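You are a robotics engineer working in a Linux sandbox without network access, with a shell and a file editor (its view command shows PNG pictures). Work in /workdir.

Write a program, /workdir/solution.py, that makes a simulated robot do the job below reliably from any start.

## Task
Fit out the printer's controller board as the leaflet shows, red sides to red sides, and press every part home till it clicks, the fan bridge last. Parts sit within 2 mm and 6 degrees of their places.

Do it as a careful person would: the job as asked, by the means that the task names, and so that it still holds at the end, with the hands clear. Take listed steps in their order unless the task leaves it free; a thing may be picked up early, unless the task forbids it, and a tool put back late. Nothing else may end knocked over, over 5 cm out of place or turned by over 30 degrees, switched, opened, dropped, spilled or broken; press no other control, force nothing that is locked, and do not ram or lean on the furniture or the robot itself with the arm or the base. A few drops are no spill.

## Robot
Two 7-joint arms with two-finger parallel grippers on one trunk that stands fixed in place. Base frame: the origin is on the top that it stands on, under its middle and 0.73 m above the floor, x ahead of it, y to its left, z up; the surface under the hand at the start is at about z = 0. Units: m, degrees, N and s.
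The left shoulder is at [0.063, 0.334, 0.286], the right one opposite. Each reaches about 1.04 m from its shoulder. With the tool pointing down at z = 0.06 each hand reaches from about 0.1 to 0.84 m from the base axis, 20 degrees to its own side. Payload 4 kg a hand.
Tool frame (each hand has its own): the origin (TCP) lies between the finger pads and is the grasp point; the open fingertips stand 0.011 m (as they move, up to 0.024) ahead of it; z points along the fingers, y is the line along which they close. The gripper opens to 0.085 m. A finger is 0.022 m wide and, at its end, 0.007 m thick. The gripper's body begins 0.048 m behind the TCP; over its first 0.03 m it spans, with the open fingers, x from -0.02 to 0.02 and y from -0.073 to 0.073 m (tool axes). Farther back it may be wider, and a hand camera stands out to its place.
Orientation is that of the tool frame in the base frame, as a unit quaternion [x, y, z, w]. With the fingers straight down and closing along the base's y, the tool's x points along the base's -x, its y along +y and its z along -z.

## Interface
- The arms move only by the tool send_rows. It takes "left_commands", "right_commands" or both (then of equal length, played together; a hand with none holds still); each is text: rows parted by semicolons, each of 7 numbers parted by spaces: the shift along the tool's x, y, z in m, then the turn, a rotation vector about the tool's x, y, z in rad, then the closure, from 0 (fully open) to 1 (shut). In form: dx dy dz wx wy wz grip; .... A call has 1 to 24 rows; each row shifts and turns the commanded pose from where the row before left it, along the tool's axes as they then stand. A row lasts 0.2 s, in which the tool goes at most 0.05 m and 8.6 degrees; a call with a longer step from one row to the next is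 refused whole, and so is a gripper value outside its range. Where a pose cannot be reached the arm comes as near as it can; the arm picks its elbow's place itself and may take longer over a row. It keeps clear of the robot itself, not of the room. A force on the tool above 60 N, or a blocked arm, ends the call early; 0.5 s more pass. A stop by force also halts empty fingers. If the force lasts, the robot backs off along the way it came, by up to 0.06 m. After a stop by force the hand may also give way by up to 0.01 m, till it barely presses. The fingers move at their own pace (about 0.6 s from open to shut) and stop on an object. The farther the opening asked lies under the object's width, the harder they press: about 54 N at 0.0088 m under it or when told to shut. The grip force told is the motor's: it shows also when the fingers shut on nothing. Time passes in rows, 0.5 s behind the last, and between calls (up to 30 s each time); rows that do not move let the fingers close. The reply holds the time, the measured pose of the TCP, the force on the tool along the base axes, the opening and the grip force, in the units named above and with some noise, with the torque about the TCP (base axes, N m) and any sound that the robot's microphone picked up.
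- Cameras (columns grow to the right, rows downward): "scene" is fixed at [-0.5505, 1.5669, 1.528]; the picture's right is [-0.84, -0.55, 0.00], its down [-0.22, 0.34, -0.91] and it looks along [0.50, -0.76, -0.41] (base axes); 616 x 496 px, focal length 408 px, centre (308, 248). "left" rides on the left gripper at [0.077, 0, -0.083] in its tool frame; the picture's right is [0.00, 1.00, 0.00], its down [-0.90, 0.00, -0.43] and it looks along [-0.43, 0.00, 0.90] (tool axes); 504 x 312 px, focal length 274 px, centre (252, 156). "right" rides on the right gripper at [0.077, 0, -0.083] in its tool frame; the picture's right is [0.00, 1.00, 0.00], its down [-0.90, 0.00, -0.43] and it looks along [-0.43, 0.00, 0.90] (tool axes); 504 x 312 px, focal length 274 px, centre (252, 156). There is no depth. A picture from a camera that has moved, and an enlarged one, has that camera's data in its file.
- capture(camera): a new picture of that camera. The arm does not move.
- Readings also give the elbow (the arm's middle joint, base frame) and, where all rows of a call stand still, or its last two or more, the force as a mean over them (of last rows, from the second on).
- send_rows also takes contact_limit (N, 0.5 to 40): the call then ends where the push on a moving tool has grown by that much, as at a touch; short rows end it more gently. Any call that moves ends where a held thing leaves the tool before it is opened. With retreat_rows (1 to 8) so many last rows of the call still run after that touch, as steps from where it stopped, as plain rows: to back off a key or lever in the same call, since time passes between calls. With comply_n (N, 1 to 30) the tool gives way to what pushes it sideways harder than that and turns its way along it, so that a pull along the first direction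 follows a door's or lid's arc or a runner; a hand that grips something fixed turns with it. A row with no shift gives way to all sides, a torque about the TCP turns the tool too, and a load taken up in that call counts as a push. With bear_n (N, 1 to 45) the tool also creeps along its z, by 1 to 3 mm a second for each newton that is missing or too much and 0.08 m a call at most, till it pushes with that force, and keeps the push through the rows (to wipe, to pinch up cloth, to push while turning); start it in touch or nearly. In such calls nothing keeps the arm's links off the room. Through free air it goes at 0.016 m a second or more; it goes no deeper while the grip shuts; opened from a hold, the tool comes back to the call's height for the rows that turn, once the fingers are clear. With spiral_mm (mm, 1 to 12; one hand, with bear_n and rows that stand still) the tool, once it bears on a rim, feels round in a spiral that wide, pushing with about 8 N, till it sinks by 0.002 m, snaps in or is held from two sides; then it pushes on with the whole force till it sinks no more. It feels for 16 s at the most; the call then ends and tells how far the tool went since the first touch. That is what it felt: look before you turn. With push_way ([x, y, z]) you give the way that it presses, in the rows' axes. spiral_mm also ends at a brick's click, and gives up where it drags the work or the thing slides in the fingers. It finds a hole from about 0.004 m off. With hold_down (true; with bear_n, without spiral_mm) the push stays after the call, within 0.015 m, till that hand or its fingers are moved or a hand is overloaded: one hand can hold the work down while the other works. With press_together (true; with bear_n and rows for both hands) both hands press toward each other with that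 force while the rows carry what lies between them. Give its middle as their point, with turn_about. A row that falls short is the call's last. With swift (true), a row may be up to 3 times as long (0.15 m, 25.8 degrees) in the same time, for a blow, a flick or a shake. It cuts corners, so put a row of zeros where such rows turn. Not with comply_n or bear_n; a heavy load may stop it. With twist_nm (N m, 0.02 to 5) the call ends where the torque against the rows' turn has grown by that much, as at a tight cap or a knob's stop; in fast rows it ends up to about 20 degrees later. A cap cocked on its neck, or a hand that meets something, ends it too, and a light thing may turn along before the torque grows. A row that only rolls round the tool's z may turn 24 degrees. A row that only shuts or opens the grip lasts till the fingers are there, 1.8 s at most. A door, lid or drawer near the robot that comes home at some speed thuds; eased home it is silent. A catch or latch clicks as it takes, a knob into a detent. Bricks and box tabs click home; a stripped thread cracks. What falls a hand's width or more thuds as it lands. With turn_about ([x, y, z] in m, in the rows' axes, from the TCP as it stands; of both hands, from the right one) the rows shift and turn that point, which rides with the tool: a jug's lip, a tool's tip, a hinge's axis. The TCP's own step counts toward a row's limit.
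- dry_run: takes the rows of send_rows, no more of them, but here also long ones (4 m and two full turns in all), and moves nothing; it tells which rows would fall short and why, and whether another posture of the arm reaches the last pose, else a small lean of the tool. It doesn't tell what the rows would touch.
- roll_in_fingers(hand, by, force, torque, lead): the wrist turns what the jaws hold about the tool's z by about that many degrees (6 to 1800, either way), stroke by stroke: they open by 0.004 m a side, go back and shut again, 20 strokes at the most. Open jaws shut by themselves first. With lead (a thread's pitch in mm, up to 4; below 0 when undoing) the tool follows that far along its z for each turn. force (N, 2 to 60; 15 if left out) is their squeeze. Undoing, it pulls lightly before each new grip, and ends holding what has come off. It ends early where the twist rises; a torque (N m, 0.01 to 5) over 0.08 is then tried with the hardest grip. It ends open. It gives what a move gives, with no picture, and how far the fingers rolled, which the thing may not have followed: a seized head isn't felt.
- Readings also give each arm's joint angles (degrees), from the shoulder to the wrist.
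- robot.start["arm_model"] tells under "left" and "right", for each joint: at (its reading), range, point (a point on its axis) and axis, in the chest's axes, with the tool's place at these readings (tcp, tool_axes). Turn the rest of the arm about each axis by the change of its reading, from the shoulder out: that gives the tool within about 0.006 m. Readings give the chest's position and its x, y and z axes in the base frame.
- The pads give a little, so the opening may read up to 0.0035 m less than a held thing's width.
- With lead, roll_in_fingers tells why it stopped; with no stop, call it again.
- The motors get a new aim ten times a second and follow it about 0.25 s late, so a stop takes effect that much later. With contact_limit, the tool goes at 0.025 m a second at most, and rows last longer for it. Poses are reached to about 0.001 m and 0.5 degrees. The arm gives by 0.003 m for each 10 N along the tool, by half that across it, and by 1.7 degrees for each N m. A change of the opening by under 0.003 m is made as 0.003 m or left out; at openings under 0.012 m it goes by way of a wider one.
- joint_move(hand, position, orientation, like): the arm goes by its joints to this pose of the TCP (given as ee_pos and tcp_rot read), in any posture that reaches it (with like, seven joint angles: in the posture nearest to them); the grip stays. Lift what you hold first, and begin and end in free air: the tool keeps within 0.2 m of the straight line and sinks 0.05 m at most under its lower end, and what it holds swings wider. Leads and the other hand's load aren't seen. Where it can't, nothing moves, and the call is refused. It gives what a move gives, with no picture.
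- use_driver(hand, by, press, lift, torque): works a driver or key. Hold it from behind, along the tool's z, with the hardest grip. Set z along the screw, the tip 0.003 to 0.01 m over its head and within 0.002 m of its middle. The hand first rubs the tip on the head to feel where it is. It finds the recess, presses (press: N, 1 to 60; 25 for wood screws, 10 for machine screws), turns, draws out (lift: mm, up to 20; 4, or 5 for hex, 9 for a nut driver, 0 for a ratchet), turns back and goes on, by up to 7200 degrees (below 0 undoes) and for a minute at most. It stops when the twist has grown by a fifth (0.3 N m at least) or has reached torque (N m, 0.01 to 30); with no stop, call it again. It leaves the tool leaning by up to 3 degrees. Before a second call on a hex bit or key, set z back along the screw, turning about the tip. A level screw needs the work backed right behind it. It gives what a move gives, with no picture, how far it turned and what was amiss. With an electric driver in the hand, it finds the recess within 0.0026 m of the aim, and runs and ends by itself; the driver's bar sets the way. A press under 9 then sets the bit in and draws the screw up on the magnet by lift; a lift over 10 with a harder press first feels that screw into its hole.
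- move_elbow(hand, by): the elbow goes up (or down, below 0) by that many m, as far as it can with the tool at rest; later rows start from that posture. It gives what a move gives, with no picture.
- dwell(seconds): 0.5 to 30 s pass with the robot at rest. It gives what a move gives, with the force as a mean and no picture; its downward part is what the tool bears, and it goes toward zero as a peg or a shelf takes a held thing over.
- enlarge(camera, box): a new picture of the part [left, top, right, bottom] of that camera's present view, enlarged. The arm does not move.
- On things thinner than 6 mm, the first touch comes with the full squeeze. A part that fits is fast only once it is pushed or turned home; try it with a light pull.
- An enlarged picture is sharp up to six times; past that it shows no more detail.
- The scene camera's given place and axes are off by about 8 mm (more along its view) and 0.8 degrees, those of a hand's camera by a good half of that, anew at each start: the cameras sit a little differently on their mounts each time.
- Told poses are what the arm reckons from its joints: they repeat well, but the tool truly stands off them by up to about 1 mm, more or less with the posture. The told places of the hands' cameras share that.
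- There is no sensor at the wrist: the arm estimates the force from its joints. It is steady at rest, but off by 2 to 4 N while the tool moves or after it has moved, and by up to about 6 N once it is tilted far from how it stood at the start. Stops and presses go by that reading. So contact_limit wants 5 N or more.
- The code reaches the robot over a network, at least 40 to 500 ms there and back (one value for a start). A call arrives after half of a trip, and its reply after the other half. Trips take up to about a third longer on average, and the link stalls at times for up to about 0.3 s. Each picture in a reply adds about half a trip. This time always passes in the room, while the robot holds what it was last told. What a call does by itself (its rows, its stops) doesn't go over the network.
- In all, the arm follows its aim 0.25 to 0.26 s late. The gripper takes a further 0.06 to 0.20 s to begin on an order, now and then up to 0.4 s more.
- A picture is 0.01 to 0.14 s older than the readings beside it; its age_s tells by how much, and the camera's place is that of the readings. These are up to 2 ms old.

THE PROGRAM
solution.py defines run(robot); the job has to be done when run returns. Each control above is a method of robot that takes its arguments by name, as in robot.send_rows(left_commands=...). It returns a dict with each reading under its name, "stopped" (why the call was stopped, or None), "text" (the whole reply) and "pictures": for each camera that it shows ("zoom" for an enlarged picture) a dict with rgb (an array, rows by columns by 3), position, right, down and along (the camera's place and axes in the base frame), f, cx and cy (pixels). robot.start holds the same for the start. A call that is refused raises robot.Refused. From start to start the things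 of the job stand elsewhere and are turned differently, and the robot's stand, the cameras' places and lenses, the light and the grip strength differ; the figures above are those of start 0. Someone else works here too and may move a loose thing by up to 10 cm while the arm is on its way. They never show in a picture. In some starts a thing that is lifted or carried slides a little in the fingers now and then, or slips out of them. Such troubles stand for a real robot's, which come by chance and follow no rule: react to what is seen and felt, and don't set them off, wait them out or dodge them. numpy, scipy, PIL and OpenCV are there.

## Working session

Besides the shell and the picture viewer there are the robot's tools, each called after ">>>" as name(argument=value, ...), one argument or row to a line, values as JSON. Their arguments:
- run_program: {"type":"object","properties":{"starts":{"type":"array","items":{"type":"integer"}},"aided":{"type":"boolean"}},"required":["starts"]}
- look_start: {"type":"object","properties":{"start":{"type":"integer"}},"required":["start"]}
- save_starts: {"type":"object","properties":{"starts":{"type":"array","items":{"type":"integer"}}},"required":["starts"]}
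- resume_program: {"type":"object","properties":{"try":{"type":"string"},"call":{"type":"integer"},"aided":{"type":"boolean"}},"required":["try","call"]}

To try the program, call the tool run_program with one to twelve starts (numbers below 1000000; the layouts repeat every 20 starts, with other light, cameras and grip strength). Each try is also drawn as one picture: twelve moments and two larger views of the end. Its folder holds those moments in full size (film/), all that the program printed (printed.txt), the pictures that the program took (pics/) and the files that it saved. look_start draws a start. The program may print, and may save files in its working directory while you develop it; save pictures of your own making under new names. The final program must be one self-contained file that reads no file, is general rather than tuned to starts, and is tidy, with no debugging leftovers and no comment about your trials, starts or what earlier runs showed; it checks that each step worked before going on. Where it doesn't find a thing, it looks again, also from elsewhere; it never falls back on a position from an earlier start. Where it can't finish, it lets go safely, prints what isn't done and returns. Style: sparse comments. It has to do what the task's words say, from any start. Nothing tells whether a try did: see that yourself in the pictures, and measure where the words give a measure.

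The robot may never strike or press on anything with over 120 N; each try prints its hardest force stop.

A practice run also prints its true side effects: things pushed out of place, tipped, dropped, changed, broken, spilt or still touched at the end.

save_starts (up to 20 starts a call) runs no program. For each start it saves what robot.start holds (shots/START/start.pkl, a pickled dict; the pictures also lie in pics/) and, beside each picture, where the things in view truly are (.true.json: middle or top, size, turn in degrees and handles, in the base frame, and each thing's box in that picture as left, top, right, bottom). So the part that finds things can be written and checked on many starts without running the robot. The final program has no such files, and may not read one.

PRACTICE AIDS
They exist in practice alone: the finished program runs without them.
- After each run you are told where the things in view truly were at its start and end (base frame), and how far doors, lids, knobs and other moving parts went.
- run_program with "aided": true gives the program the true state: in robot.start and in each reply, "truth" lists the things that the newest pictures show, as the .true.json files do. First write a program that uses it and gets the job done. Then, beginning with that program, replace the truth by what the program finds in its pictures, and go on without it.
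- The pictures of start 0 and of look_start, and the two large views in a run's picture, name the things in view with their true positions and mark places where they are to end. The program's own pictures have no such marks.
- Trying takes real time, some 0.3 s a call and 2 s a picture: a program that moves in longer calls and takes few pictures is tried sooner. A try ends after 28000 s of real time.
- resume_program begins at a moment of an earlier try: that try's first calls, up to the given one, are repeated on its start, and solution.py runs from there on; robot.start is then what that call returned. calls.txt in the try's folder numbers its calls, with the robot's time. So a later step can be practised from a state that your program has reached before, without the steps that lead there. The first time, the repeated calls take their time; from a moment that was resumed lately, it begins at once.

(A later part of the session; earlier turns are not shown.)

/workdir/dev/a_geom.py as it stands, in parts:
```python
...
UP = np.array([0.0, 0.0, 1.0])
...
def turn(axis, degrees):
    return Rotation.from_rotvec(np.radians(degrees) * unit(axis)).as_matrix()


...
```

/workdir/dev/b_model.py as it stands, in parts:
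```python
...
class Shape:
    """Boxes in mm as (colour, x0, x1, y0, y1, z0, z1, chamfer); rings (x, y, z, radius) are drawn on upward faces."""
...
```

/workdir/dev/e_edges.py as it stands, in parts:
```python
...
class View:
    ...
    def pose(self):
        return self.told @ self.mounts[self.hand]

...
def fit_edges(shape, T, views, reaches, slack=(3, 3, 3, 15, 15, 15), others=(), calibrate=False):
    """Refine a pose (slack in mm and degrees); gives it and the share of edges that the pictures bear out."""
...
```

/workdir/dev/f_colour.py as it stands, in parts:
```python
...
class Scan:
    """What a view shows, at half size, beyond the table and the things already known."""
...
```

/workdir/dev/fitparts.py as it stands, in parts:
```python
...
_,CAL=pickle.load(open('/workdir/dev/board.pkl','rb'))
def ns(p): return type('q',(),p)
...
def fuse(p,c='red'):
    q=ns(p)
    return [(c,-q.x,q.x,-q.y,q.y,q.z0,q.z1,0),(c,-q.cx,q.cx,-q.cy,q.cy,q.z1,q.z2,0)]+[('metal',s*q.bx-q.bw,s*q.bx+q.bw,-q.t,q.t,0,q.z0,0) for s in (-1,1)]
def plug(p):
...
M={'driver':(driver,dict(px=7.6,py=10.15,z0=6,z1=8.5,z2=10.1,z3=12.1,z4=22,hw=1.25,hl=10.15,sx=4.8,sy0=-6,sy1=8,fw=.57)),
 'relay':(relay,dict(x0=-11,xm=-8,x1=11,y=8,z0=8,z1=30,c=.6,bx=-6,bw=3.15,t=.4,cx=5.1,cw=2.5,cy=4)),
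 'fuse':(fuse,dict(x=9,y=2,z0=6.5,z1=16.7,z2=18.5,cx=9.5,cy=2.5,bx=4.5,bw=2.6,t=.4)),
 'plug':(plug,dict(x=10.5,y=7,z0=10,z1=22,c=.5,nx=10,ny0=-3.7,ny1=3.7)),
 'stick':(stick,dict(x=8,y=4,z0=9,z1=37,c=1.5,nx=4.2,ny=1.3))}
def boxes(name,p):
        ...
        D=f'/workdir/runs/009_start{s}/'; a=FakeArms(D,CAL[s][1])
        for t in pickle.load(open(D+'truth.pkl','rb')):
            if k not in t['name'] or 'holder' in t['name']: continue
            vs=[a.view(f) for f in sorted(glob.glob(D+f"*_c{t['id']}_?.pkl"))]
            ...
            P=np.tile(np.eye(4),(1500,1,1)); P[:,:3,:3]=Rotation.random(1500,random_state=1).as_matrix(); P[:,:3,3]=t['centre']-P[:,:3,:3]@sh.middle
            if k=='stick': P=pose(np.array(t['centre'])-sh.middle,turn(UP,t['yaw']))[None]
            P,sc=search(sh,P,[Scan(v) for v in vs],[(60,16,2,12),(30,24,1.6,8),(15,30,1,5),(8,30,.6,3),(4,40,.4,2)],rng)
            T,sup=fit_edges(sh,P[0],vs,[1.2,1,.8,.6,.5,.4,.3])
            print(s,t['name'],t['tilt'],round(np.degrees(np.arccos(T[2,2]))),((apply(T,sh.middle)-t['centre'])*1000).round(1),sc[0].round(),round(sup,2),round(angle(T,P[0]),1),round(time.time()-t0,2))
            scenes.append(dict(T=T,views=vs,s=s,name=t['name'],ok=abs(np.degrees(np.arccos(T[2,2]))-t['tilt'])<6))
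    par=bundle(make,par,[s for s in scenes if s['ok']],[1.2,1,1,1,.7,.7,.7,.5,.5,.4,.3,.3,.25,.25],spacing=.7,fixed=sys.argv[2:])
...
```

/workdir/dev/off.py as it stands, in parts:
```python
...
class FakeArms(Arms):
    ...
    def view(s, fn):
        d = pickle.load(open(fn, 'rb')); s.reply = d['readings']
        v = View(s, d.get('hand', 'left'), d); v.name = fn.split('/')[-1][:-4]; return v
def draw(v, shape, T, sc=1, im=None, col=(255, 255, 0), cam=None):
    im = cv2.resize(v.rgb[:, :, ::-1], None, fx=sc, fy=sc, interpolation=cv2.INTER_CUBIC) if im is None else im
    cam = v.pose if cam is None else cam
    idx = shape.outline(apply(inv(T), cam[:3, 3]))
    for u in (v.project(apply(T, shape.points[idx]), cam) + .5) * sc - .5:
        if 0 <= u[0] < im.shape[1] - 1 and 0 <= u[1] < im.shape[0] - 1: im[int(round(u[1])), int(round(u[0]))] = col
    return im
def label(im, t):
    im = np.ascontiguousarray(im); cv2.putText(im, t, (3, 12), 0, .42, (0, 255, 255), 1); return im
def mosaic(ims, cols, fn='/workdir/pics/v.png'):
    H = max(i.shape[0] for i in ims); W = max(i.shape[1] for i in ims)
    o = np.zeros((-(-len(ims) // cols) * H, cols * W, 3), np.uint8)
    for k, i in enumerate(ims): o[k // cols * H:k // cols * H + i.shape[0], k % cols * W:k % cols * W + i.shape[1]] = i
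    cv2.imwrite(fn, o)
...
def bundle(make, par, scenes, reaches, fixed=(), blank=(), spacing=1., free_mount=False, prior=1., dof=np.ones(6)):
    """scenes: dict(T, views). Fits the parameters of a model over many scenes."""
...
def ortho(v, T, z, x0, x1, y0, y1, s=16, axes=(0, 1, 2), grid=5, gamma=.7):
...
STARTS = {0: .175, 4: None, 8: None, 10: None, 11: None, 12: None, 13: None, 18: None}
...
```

View /workdir/pics/v.png

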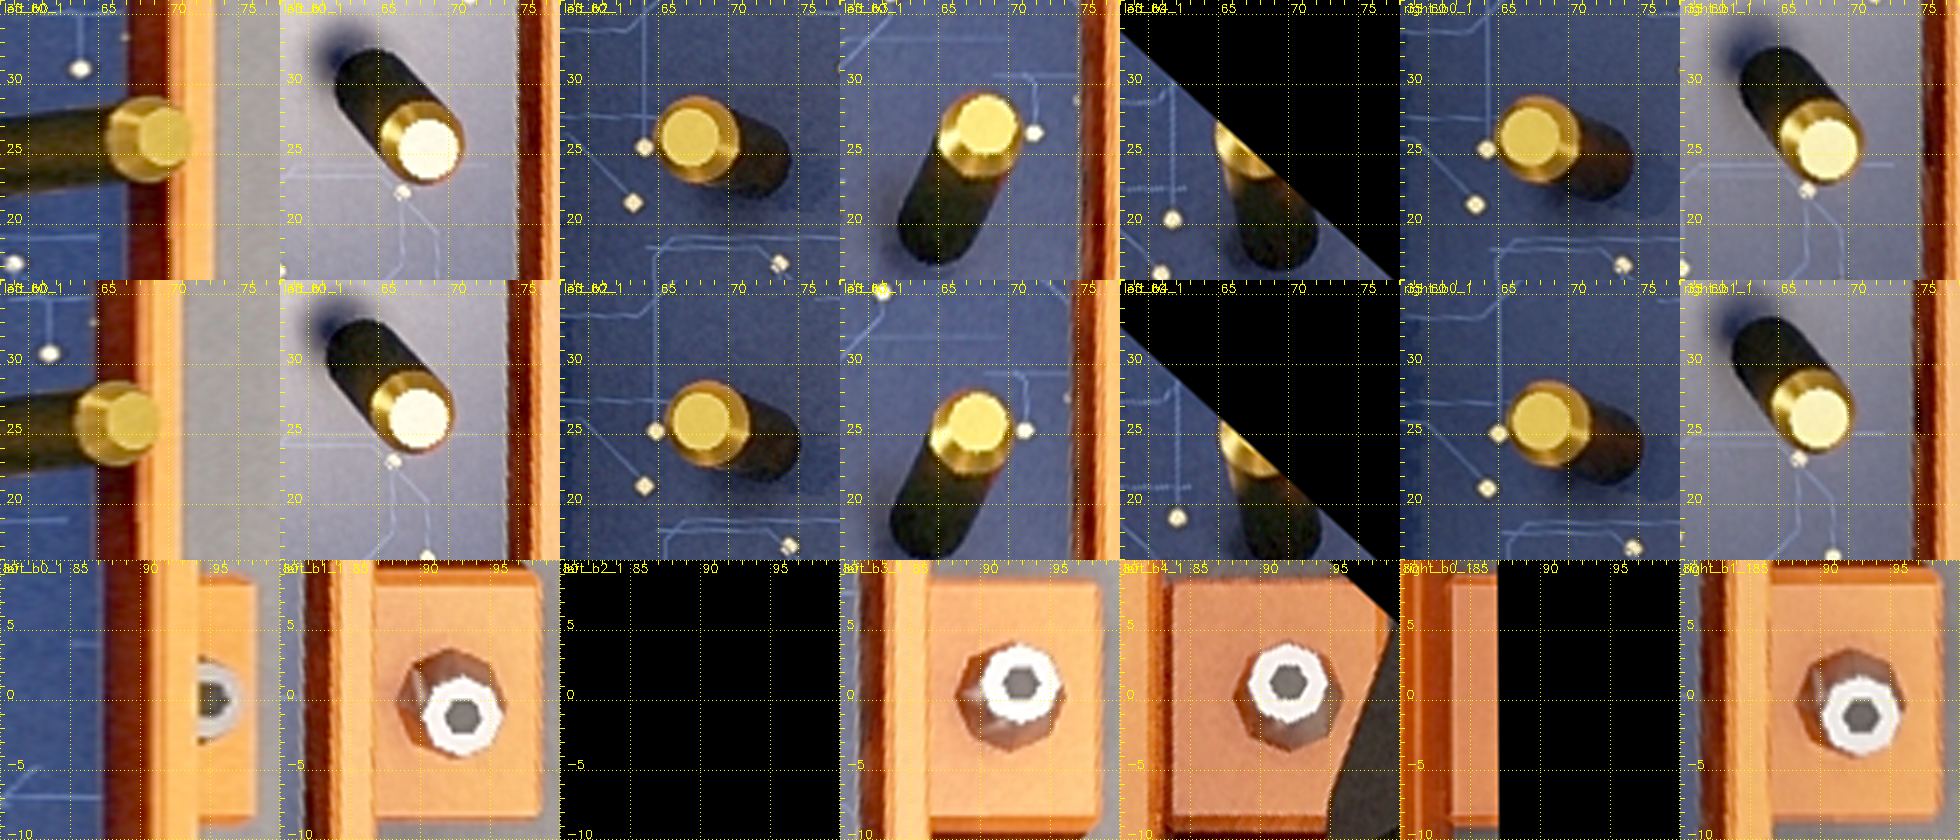

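```bash
cd /workdir && python3 - <<'E'
s=open('/workdir/dev/fitparts.py').read()
s=s.replace("q.z0,q.z1,0),(c,-q.cx,q.cx,-q.cy,q.cy,q.z1,q.z2,0)]","q.z0,q.z1,q.c),(c,-q.cx,q.cx,-q.cy,q.cy,q.z1,q.z2,q.cc)]")
s=s.replace("z0=6.5,z1=16.7,z2=18.5,cx=9.5,cy=2.5,bx=4.5,bw=2.6,t=.4","z0=6.5,z1=16.5,z2=18.8,cx=9.5,cy=2.5,bx=4.6,bw=2.6,t=.4,c=.3,cc=.5")
s=s.replace("x0=-11,xm=-8,x1=11,y=8,z0=8,z1=30,c=.6,bx=-6,bw=3.15,t=.4,cx=5.1,cw=2.5,cy=4","x0=-11,xm=-8,x1=11,y=8,z0=8,z1=30,c=.8,bx=-6.5,bw=3.15,t=.4,cx=5,cw=2.4,cy=4.3")
s=s.replace("x=10.5,y=7,z0=10,z1=22,c=.5,nx=10,ny0=-3.7,ny1=3.7","x=10.5,y=7,z0=9,z1=22,c=.6,nx=10,ny0=-3.5,ny1=3.5")
s=s.replace("x=8,y=4,z0=9,z1=37,c=1.5,","x=8,y=3.75,z0=7,z1=37,c=1.6,")
s=s.replace("[Scan(v) for v in vs]","[Scan(v,hold) for v in vs]")
s=s.replace("        for t in pickle.load(open(D+'truth.pkl','rb')):\n","""        TR=pickle.load(open(D+'truth.pkl','rb'))
        hold=[ns(dict(shape=Shape([('white',-46,46,-75,75,0,5,0)]),pose=pose(np.array(t['centre'])*[1,1,0],turn(UP,t['yaw'])))) for t in TR if 'holder' in t['name']]
        for t in TR:
""")
s=s.replace("""            T,sup=fit_edges(sh,P[0],vs,[1.2,1,.8,.6,.5,.4,.3])
""","""            T,sup=max([fit_edges(sh,T,vs,[2,1.6,1.2,1,.8,.6,.5,.4,.3]) for T in P[:4]],key=lambda r:r[1])
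""")
s=s.replace("if k=='stick': P=pose(np.array(t['centre'])-sh.middle,turn(UP,t['yaw']))[None]","")
s=s.replace("            T,sup=max(","            if k=='stick': P=pose(np.array(t['centre'])-sh.middle,turn(UP,t['yaw']))[None]\n            T,sup=max(")
s=s.replace("-t['tilt'])<6)","-t['tilt'])<6 and sup>.6)")
open('/workdir/dev/fitparts.py','w').write(s)
E
for k in relay fuse plug stick; do python3 dev/fitparts.py $k t | cut -c1-200; done
cat > dev/fitbig.py <<'E'
exec(open('/workdir/dev/fitparts.py').read().split("if __name__")[0])
def dh(p):
    q=ns(p); return [('white',-46,46,-75,75,0,q.z,0),('white',-q.sx,q.sx,q.sy-q.sl,q.sy+q.sl,q.z,q.sz,0)]+[('white',s*q.x-q.w,s*q.x+q.w,y-q.l,y+q.l,q.z,q.h,0) for s in (-1,1) for y in (q.y0,q.y1)]
def fh(p):
    q=ns(p); return [('white',-46,46,-75,75,0,q.z,0),('white',-q.px,q.px,q.py-q.pl,q.py+q.pl,q.z,q.h,0),('white',-q.rx,q.rx,q.ry-q.rl,q.ry+q.rl,q.z,q.h,0)]+[('white',s*q.x-q.w,s*q.x+q.w,q.y-q.l,q.y+q.l,q.z,q.h,0) for s in (-1,1)]
def br(p):
    q=ns(p); return [('grey',-q.f,q.f,-q.f,q.f,q.z1,q.z2,0),('grey',-q.x,q.x,-q.y,q.y,q.z0,q.z1,0),('black',-q.l1,-q.l0,-q.ly,q.ly,0,q.z0,0),('black',q.l0,q.l1,-q.ly,q.ly,0,q.z0,0)]
ims=[]
for k,make,par in (('driver holder',dh,dict(z=5,sx=7,sy=55,sl=4,sz=16,x=24,w=9.5,l=11.8,y0=5,y1=-48,h=16)),('fuse holder',fh,dict(z=5,px=12.5,py=50,pl=6.5,rx=12.5,ry=-3,rl=9.5,x=26,y=-51.5,w=10.5,l=4.3,h=16)),
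     ('fan bridge',br,dict(f=20,z1=33,z2=43,x=74.5,y=21,z0=30,l0=61.5,l1=74.5,ly=18))):
    scenes=[]
    for s in STARTS:
        D=f'/workdir/runs/009_start{s}/'; a=FakeArms(D,CAL[s][1])
        for t in pickle.load(open(D+'truth.pkl','rb')):
            if t['name']==k and not (s==12 and 'bridge' in k):
                scenes.append(dict(T=pose(np.array(t['centre'])*[1,1,0],turn(UP,t['yaw'])),views=[a.view(f) for f in sorted(glob.glob(D+f"*_c{t['id']}_?.pkl"))],s=s))
    par=bundle(make,par,scenes,[2,2,1.5,1.5,1,1,1,.7,.7,.5,.5,.4,.3],spacing=1.5,dof=np.array([1,1,0,0,0,1]),prior=2)
    print(k,{k:round(float(x),2) for k,x in par.items()})
    sh=Shape(make(par),.7)
    if 'bridge' in k:
        ims+=[label(draw(v,sh,sc['T'],1.3,cam=v.cam),v.name) for sc in scenes[1:4] for v in sc['views']]
        ims+=[ortho(v,sc['T'],43,-25,25,-22,22,9) for sc in scenes[2:4] for v in sc['views']][:3]
mosaic(ims,3)
E
python3 dev/fitbig.py
```

```text
0 grey relay 90 90 [-0.1 -0.5 -0.3] 265.0 0.87 4.4 0.31
4 grey relay 90 72 [-1.4 -3.  -0.4] 80.0 0.41 10.0 0.27
8 grey relay 90 90 [ 0.8  0.4 -0.1] 244.0 0.84 12.3 0.27
10 grey relay 90 90 [ 0.1  0.1 -0.4] 45.0 0.83 7.6 0.27
11 grey relay 90 90 [ 0.4 -0.2  0.1] 311.0 0.86 6.1 0.27
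12 grey relay 90 90 [-0.7  0.1 -0.6] 140.0 0.89 5.5 0.29
13 grey relay 90 90 [-0.3  0.4 -0.3] 183.0 0.84 10.8 0.26
18 grey relay 90 90 [-0.5  1.2 -0.4] 467.0 0.88 3.7 0.28
median 0.04327977104486534 support 0.8708921352369359
{'x0': -11.01, 'xm': -8.01, 'x1': 11.02, 'y': 7.92, 'z0': 7.91, 'z1': 29.93, 'c': 0.73, 'bx': -6.49, 'bw': 3.11, 't': 0.4, 'cx': 4.99, 'cw': 2.46, 'cy': 4.26}
0 red fuse 180 180 [ 0.2  0.4 -0.2] 145.0 0.84 7.7 0.23
0 blue fuse 87 86 [ 0.4 -0.2  1.2] 245.0 0.85 12.9 0.23
4 red fuse 146 145 [0.2 0.2 0.7] 131.0 0.72 3.3 0.22
4 blue fuse 87 86 [-0.   0.2  1. ] 246.0 0.77 177.6 0.23
8 red fuse 87 88 [-0.3  0.5  1.1] 197.0 0.84 6.1 0.24
8 blue fuse 87 86 [0.4 0.6 0.9] 244.0 0.87 15.3 0.23
10 red fuse 87 87 [-0.1 -0.2  0.7] 241.0 0.78 4.7 0.27
10 blue fuse 180 180 [-0.1  0.4  0.1] 132.0 0.84 178.4 0.28
11 red fuse 87 90 [-0.1 -0.4  0.1] 214.0 0.84 15.4 0.27
11 blue fuse 87 86 [-0.5 -0.2  1. ] 236.0 0.83 14.5 0.25
12 red fuse 87 86 [0.1 0.5 0.4] 267.0 0.85 2.5 0.26
12 blue fuse 87 86 [-0.3  0.2  1. ] 241.0 0.87 11.6 0.29
13 red fuse 87 86 [0.6 0.3 0.5] 225.0 0.87 2.6 0.25
13 blue fuse 87 87 [0.2 0.6 1. ] 263.0 0.85 179.3 0.3
18 red fuse 87 86 [0.1 0.5 0.1] 247.0 0.84 11.2 0.27
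18 blue fuse 87 87 [-0.8  0.8  0. ] 241.0 0.81 169.1 0.24
median 0.05833794923288532 support 0.8627605474484529
{'x': 9.1, 'y': 2.11, 'z0': 6.6, 'z1': 16.66, 'z2': 18.99, 'cx': 9.42, 'cy': 2.55, 'bx': 4.6, 'bw': 2.64, 't': 0.4, 'c': 0.26, 'cc': 0.39}
0 green terminal plug 90 88 [-0.1  0.1 -0.6] 425.0 0.68 7.5 0.26
4 green terminal plug 90 102 [-0.3 -1.4 -0.3] 474.0 0.35 11.8 0.26
8 green terminal plug 90 91 [ 0.7 -0.1 -0.6] 381.0 0.66 176.7 0.26
10 green terminal plug 90 92 [-0.   0.8 -0.6] 421.0 0.55 9.8 0.24
11 green terminal plug 90 92 [ 0.4 -1.5 -1.9] 472.0 0.71 167.9 0.26
12 green terminal plug 90 93 [ 0.4 -0.5 -0.9] 425.0 0.7 5.4 0.25
13 green terminal plug 90 93 [-0.6 -0.4 -0.5] 423.0 0.56 19.7 0.26
18 green terminal plug 90 91 [-0.5  0.9 -0.9] 454.0 0.71 16.4 0.27
median 0.04274254463204792 support 0.8651126203297148
{'x': 10.5, 'y': 7.1, 'z0': 8.33, 'z1': 21.35, 'c': 0.7, 'nx': 10.07, 'ny0': -3.48, 'ny1': 3.45}
0 memory stick 0 0 [-0.1 -0.4 -0.2] 347.0 0.92 0.4 0.18
4 memory stick 0 0 [-0.8  0.1 -0.2] 319.0 0.89 0.9 0.17
8 memory stick 0 0 [ 0.5 -0.4 -0.2] 313.0 0.84 0.6 0.19
10 memory stick 0 0 [-0.4 -0.4 -0.5] 295.0 0.9 0.5 0.18
11 memory stick 0 1 [ 1.2  0.  -1.1] 272.0 0.65 3.5 0.17
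13 memory stick 0 0 [ 0.3  0.1 -0.6] 288.0 0.97 0.1 0.18
18 memory stick 0 0 [-0.3  1.1 -1.2] 293.0 0.89 0.7 0.18
median 0.029000806354696936 support 0.9024828744110973
{'x': 7.95, 'y': 3.72, 'z0': 6.63, 'z1': 36.87, 'c': 1.59, 'nx': 4.2, 'ny': 0.39}
median 0.13161622628527284 support 0.6967946204376694
driver holder {'z': 3.6, 'sx': 6.74, 'sy': 55.14, 'sl': 3.74, 'sz': 14.55, 'x': 24.06, 'w': 7.35, 'l': 12.05, 'y0': 4.0, 'y1': -48.17, 'h': 14.57}
median 0.1417060896703598 support 0.7602118327498686
fuse holder {'z': 3.39, 'px': 12.9, 'py': 51.24, 'pl': 5.38, 'rx': 12.41, 'ry': -4.07, 'rl': 9.41, 'x': 26.1, 'y': -50.62, 'w': 10.81, 'l': 2.75, 'h': 14.1}
median 0.11272272950441867 support 0.7466783667927913
fan bridge {'f': 20.05, 'z1': 32.94, 'z2': 43.05, 'x': 74.48, 'y': 21.06, 'z0': 32.78, 'l0': 61.52, 'l1': 74.14, 'ly': 16.57}
```

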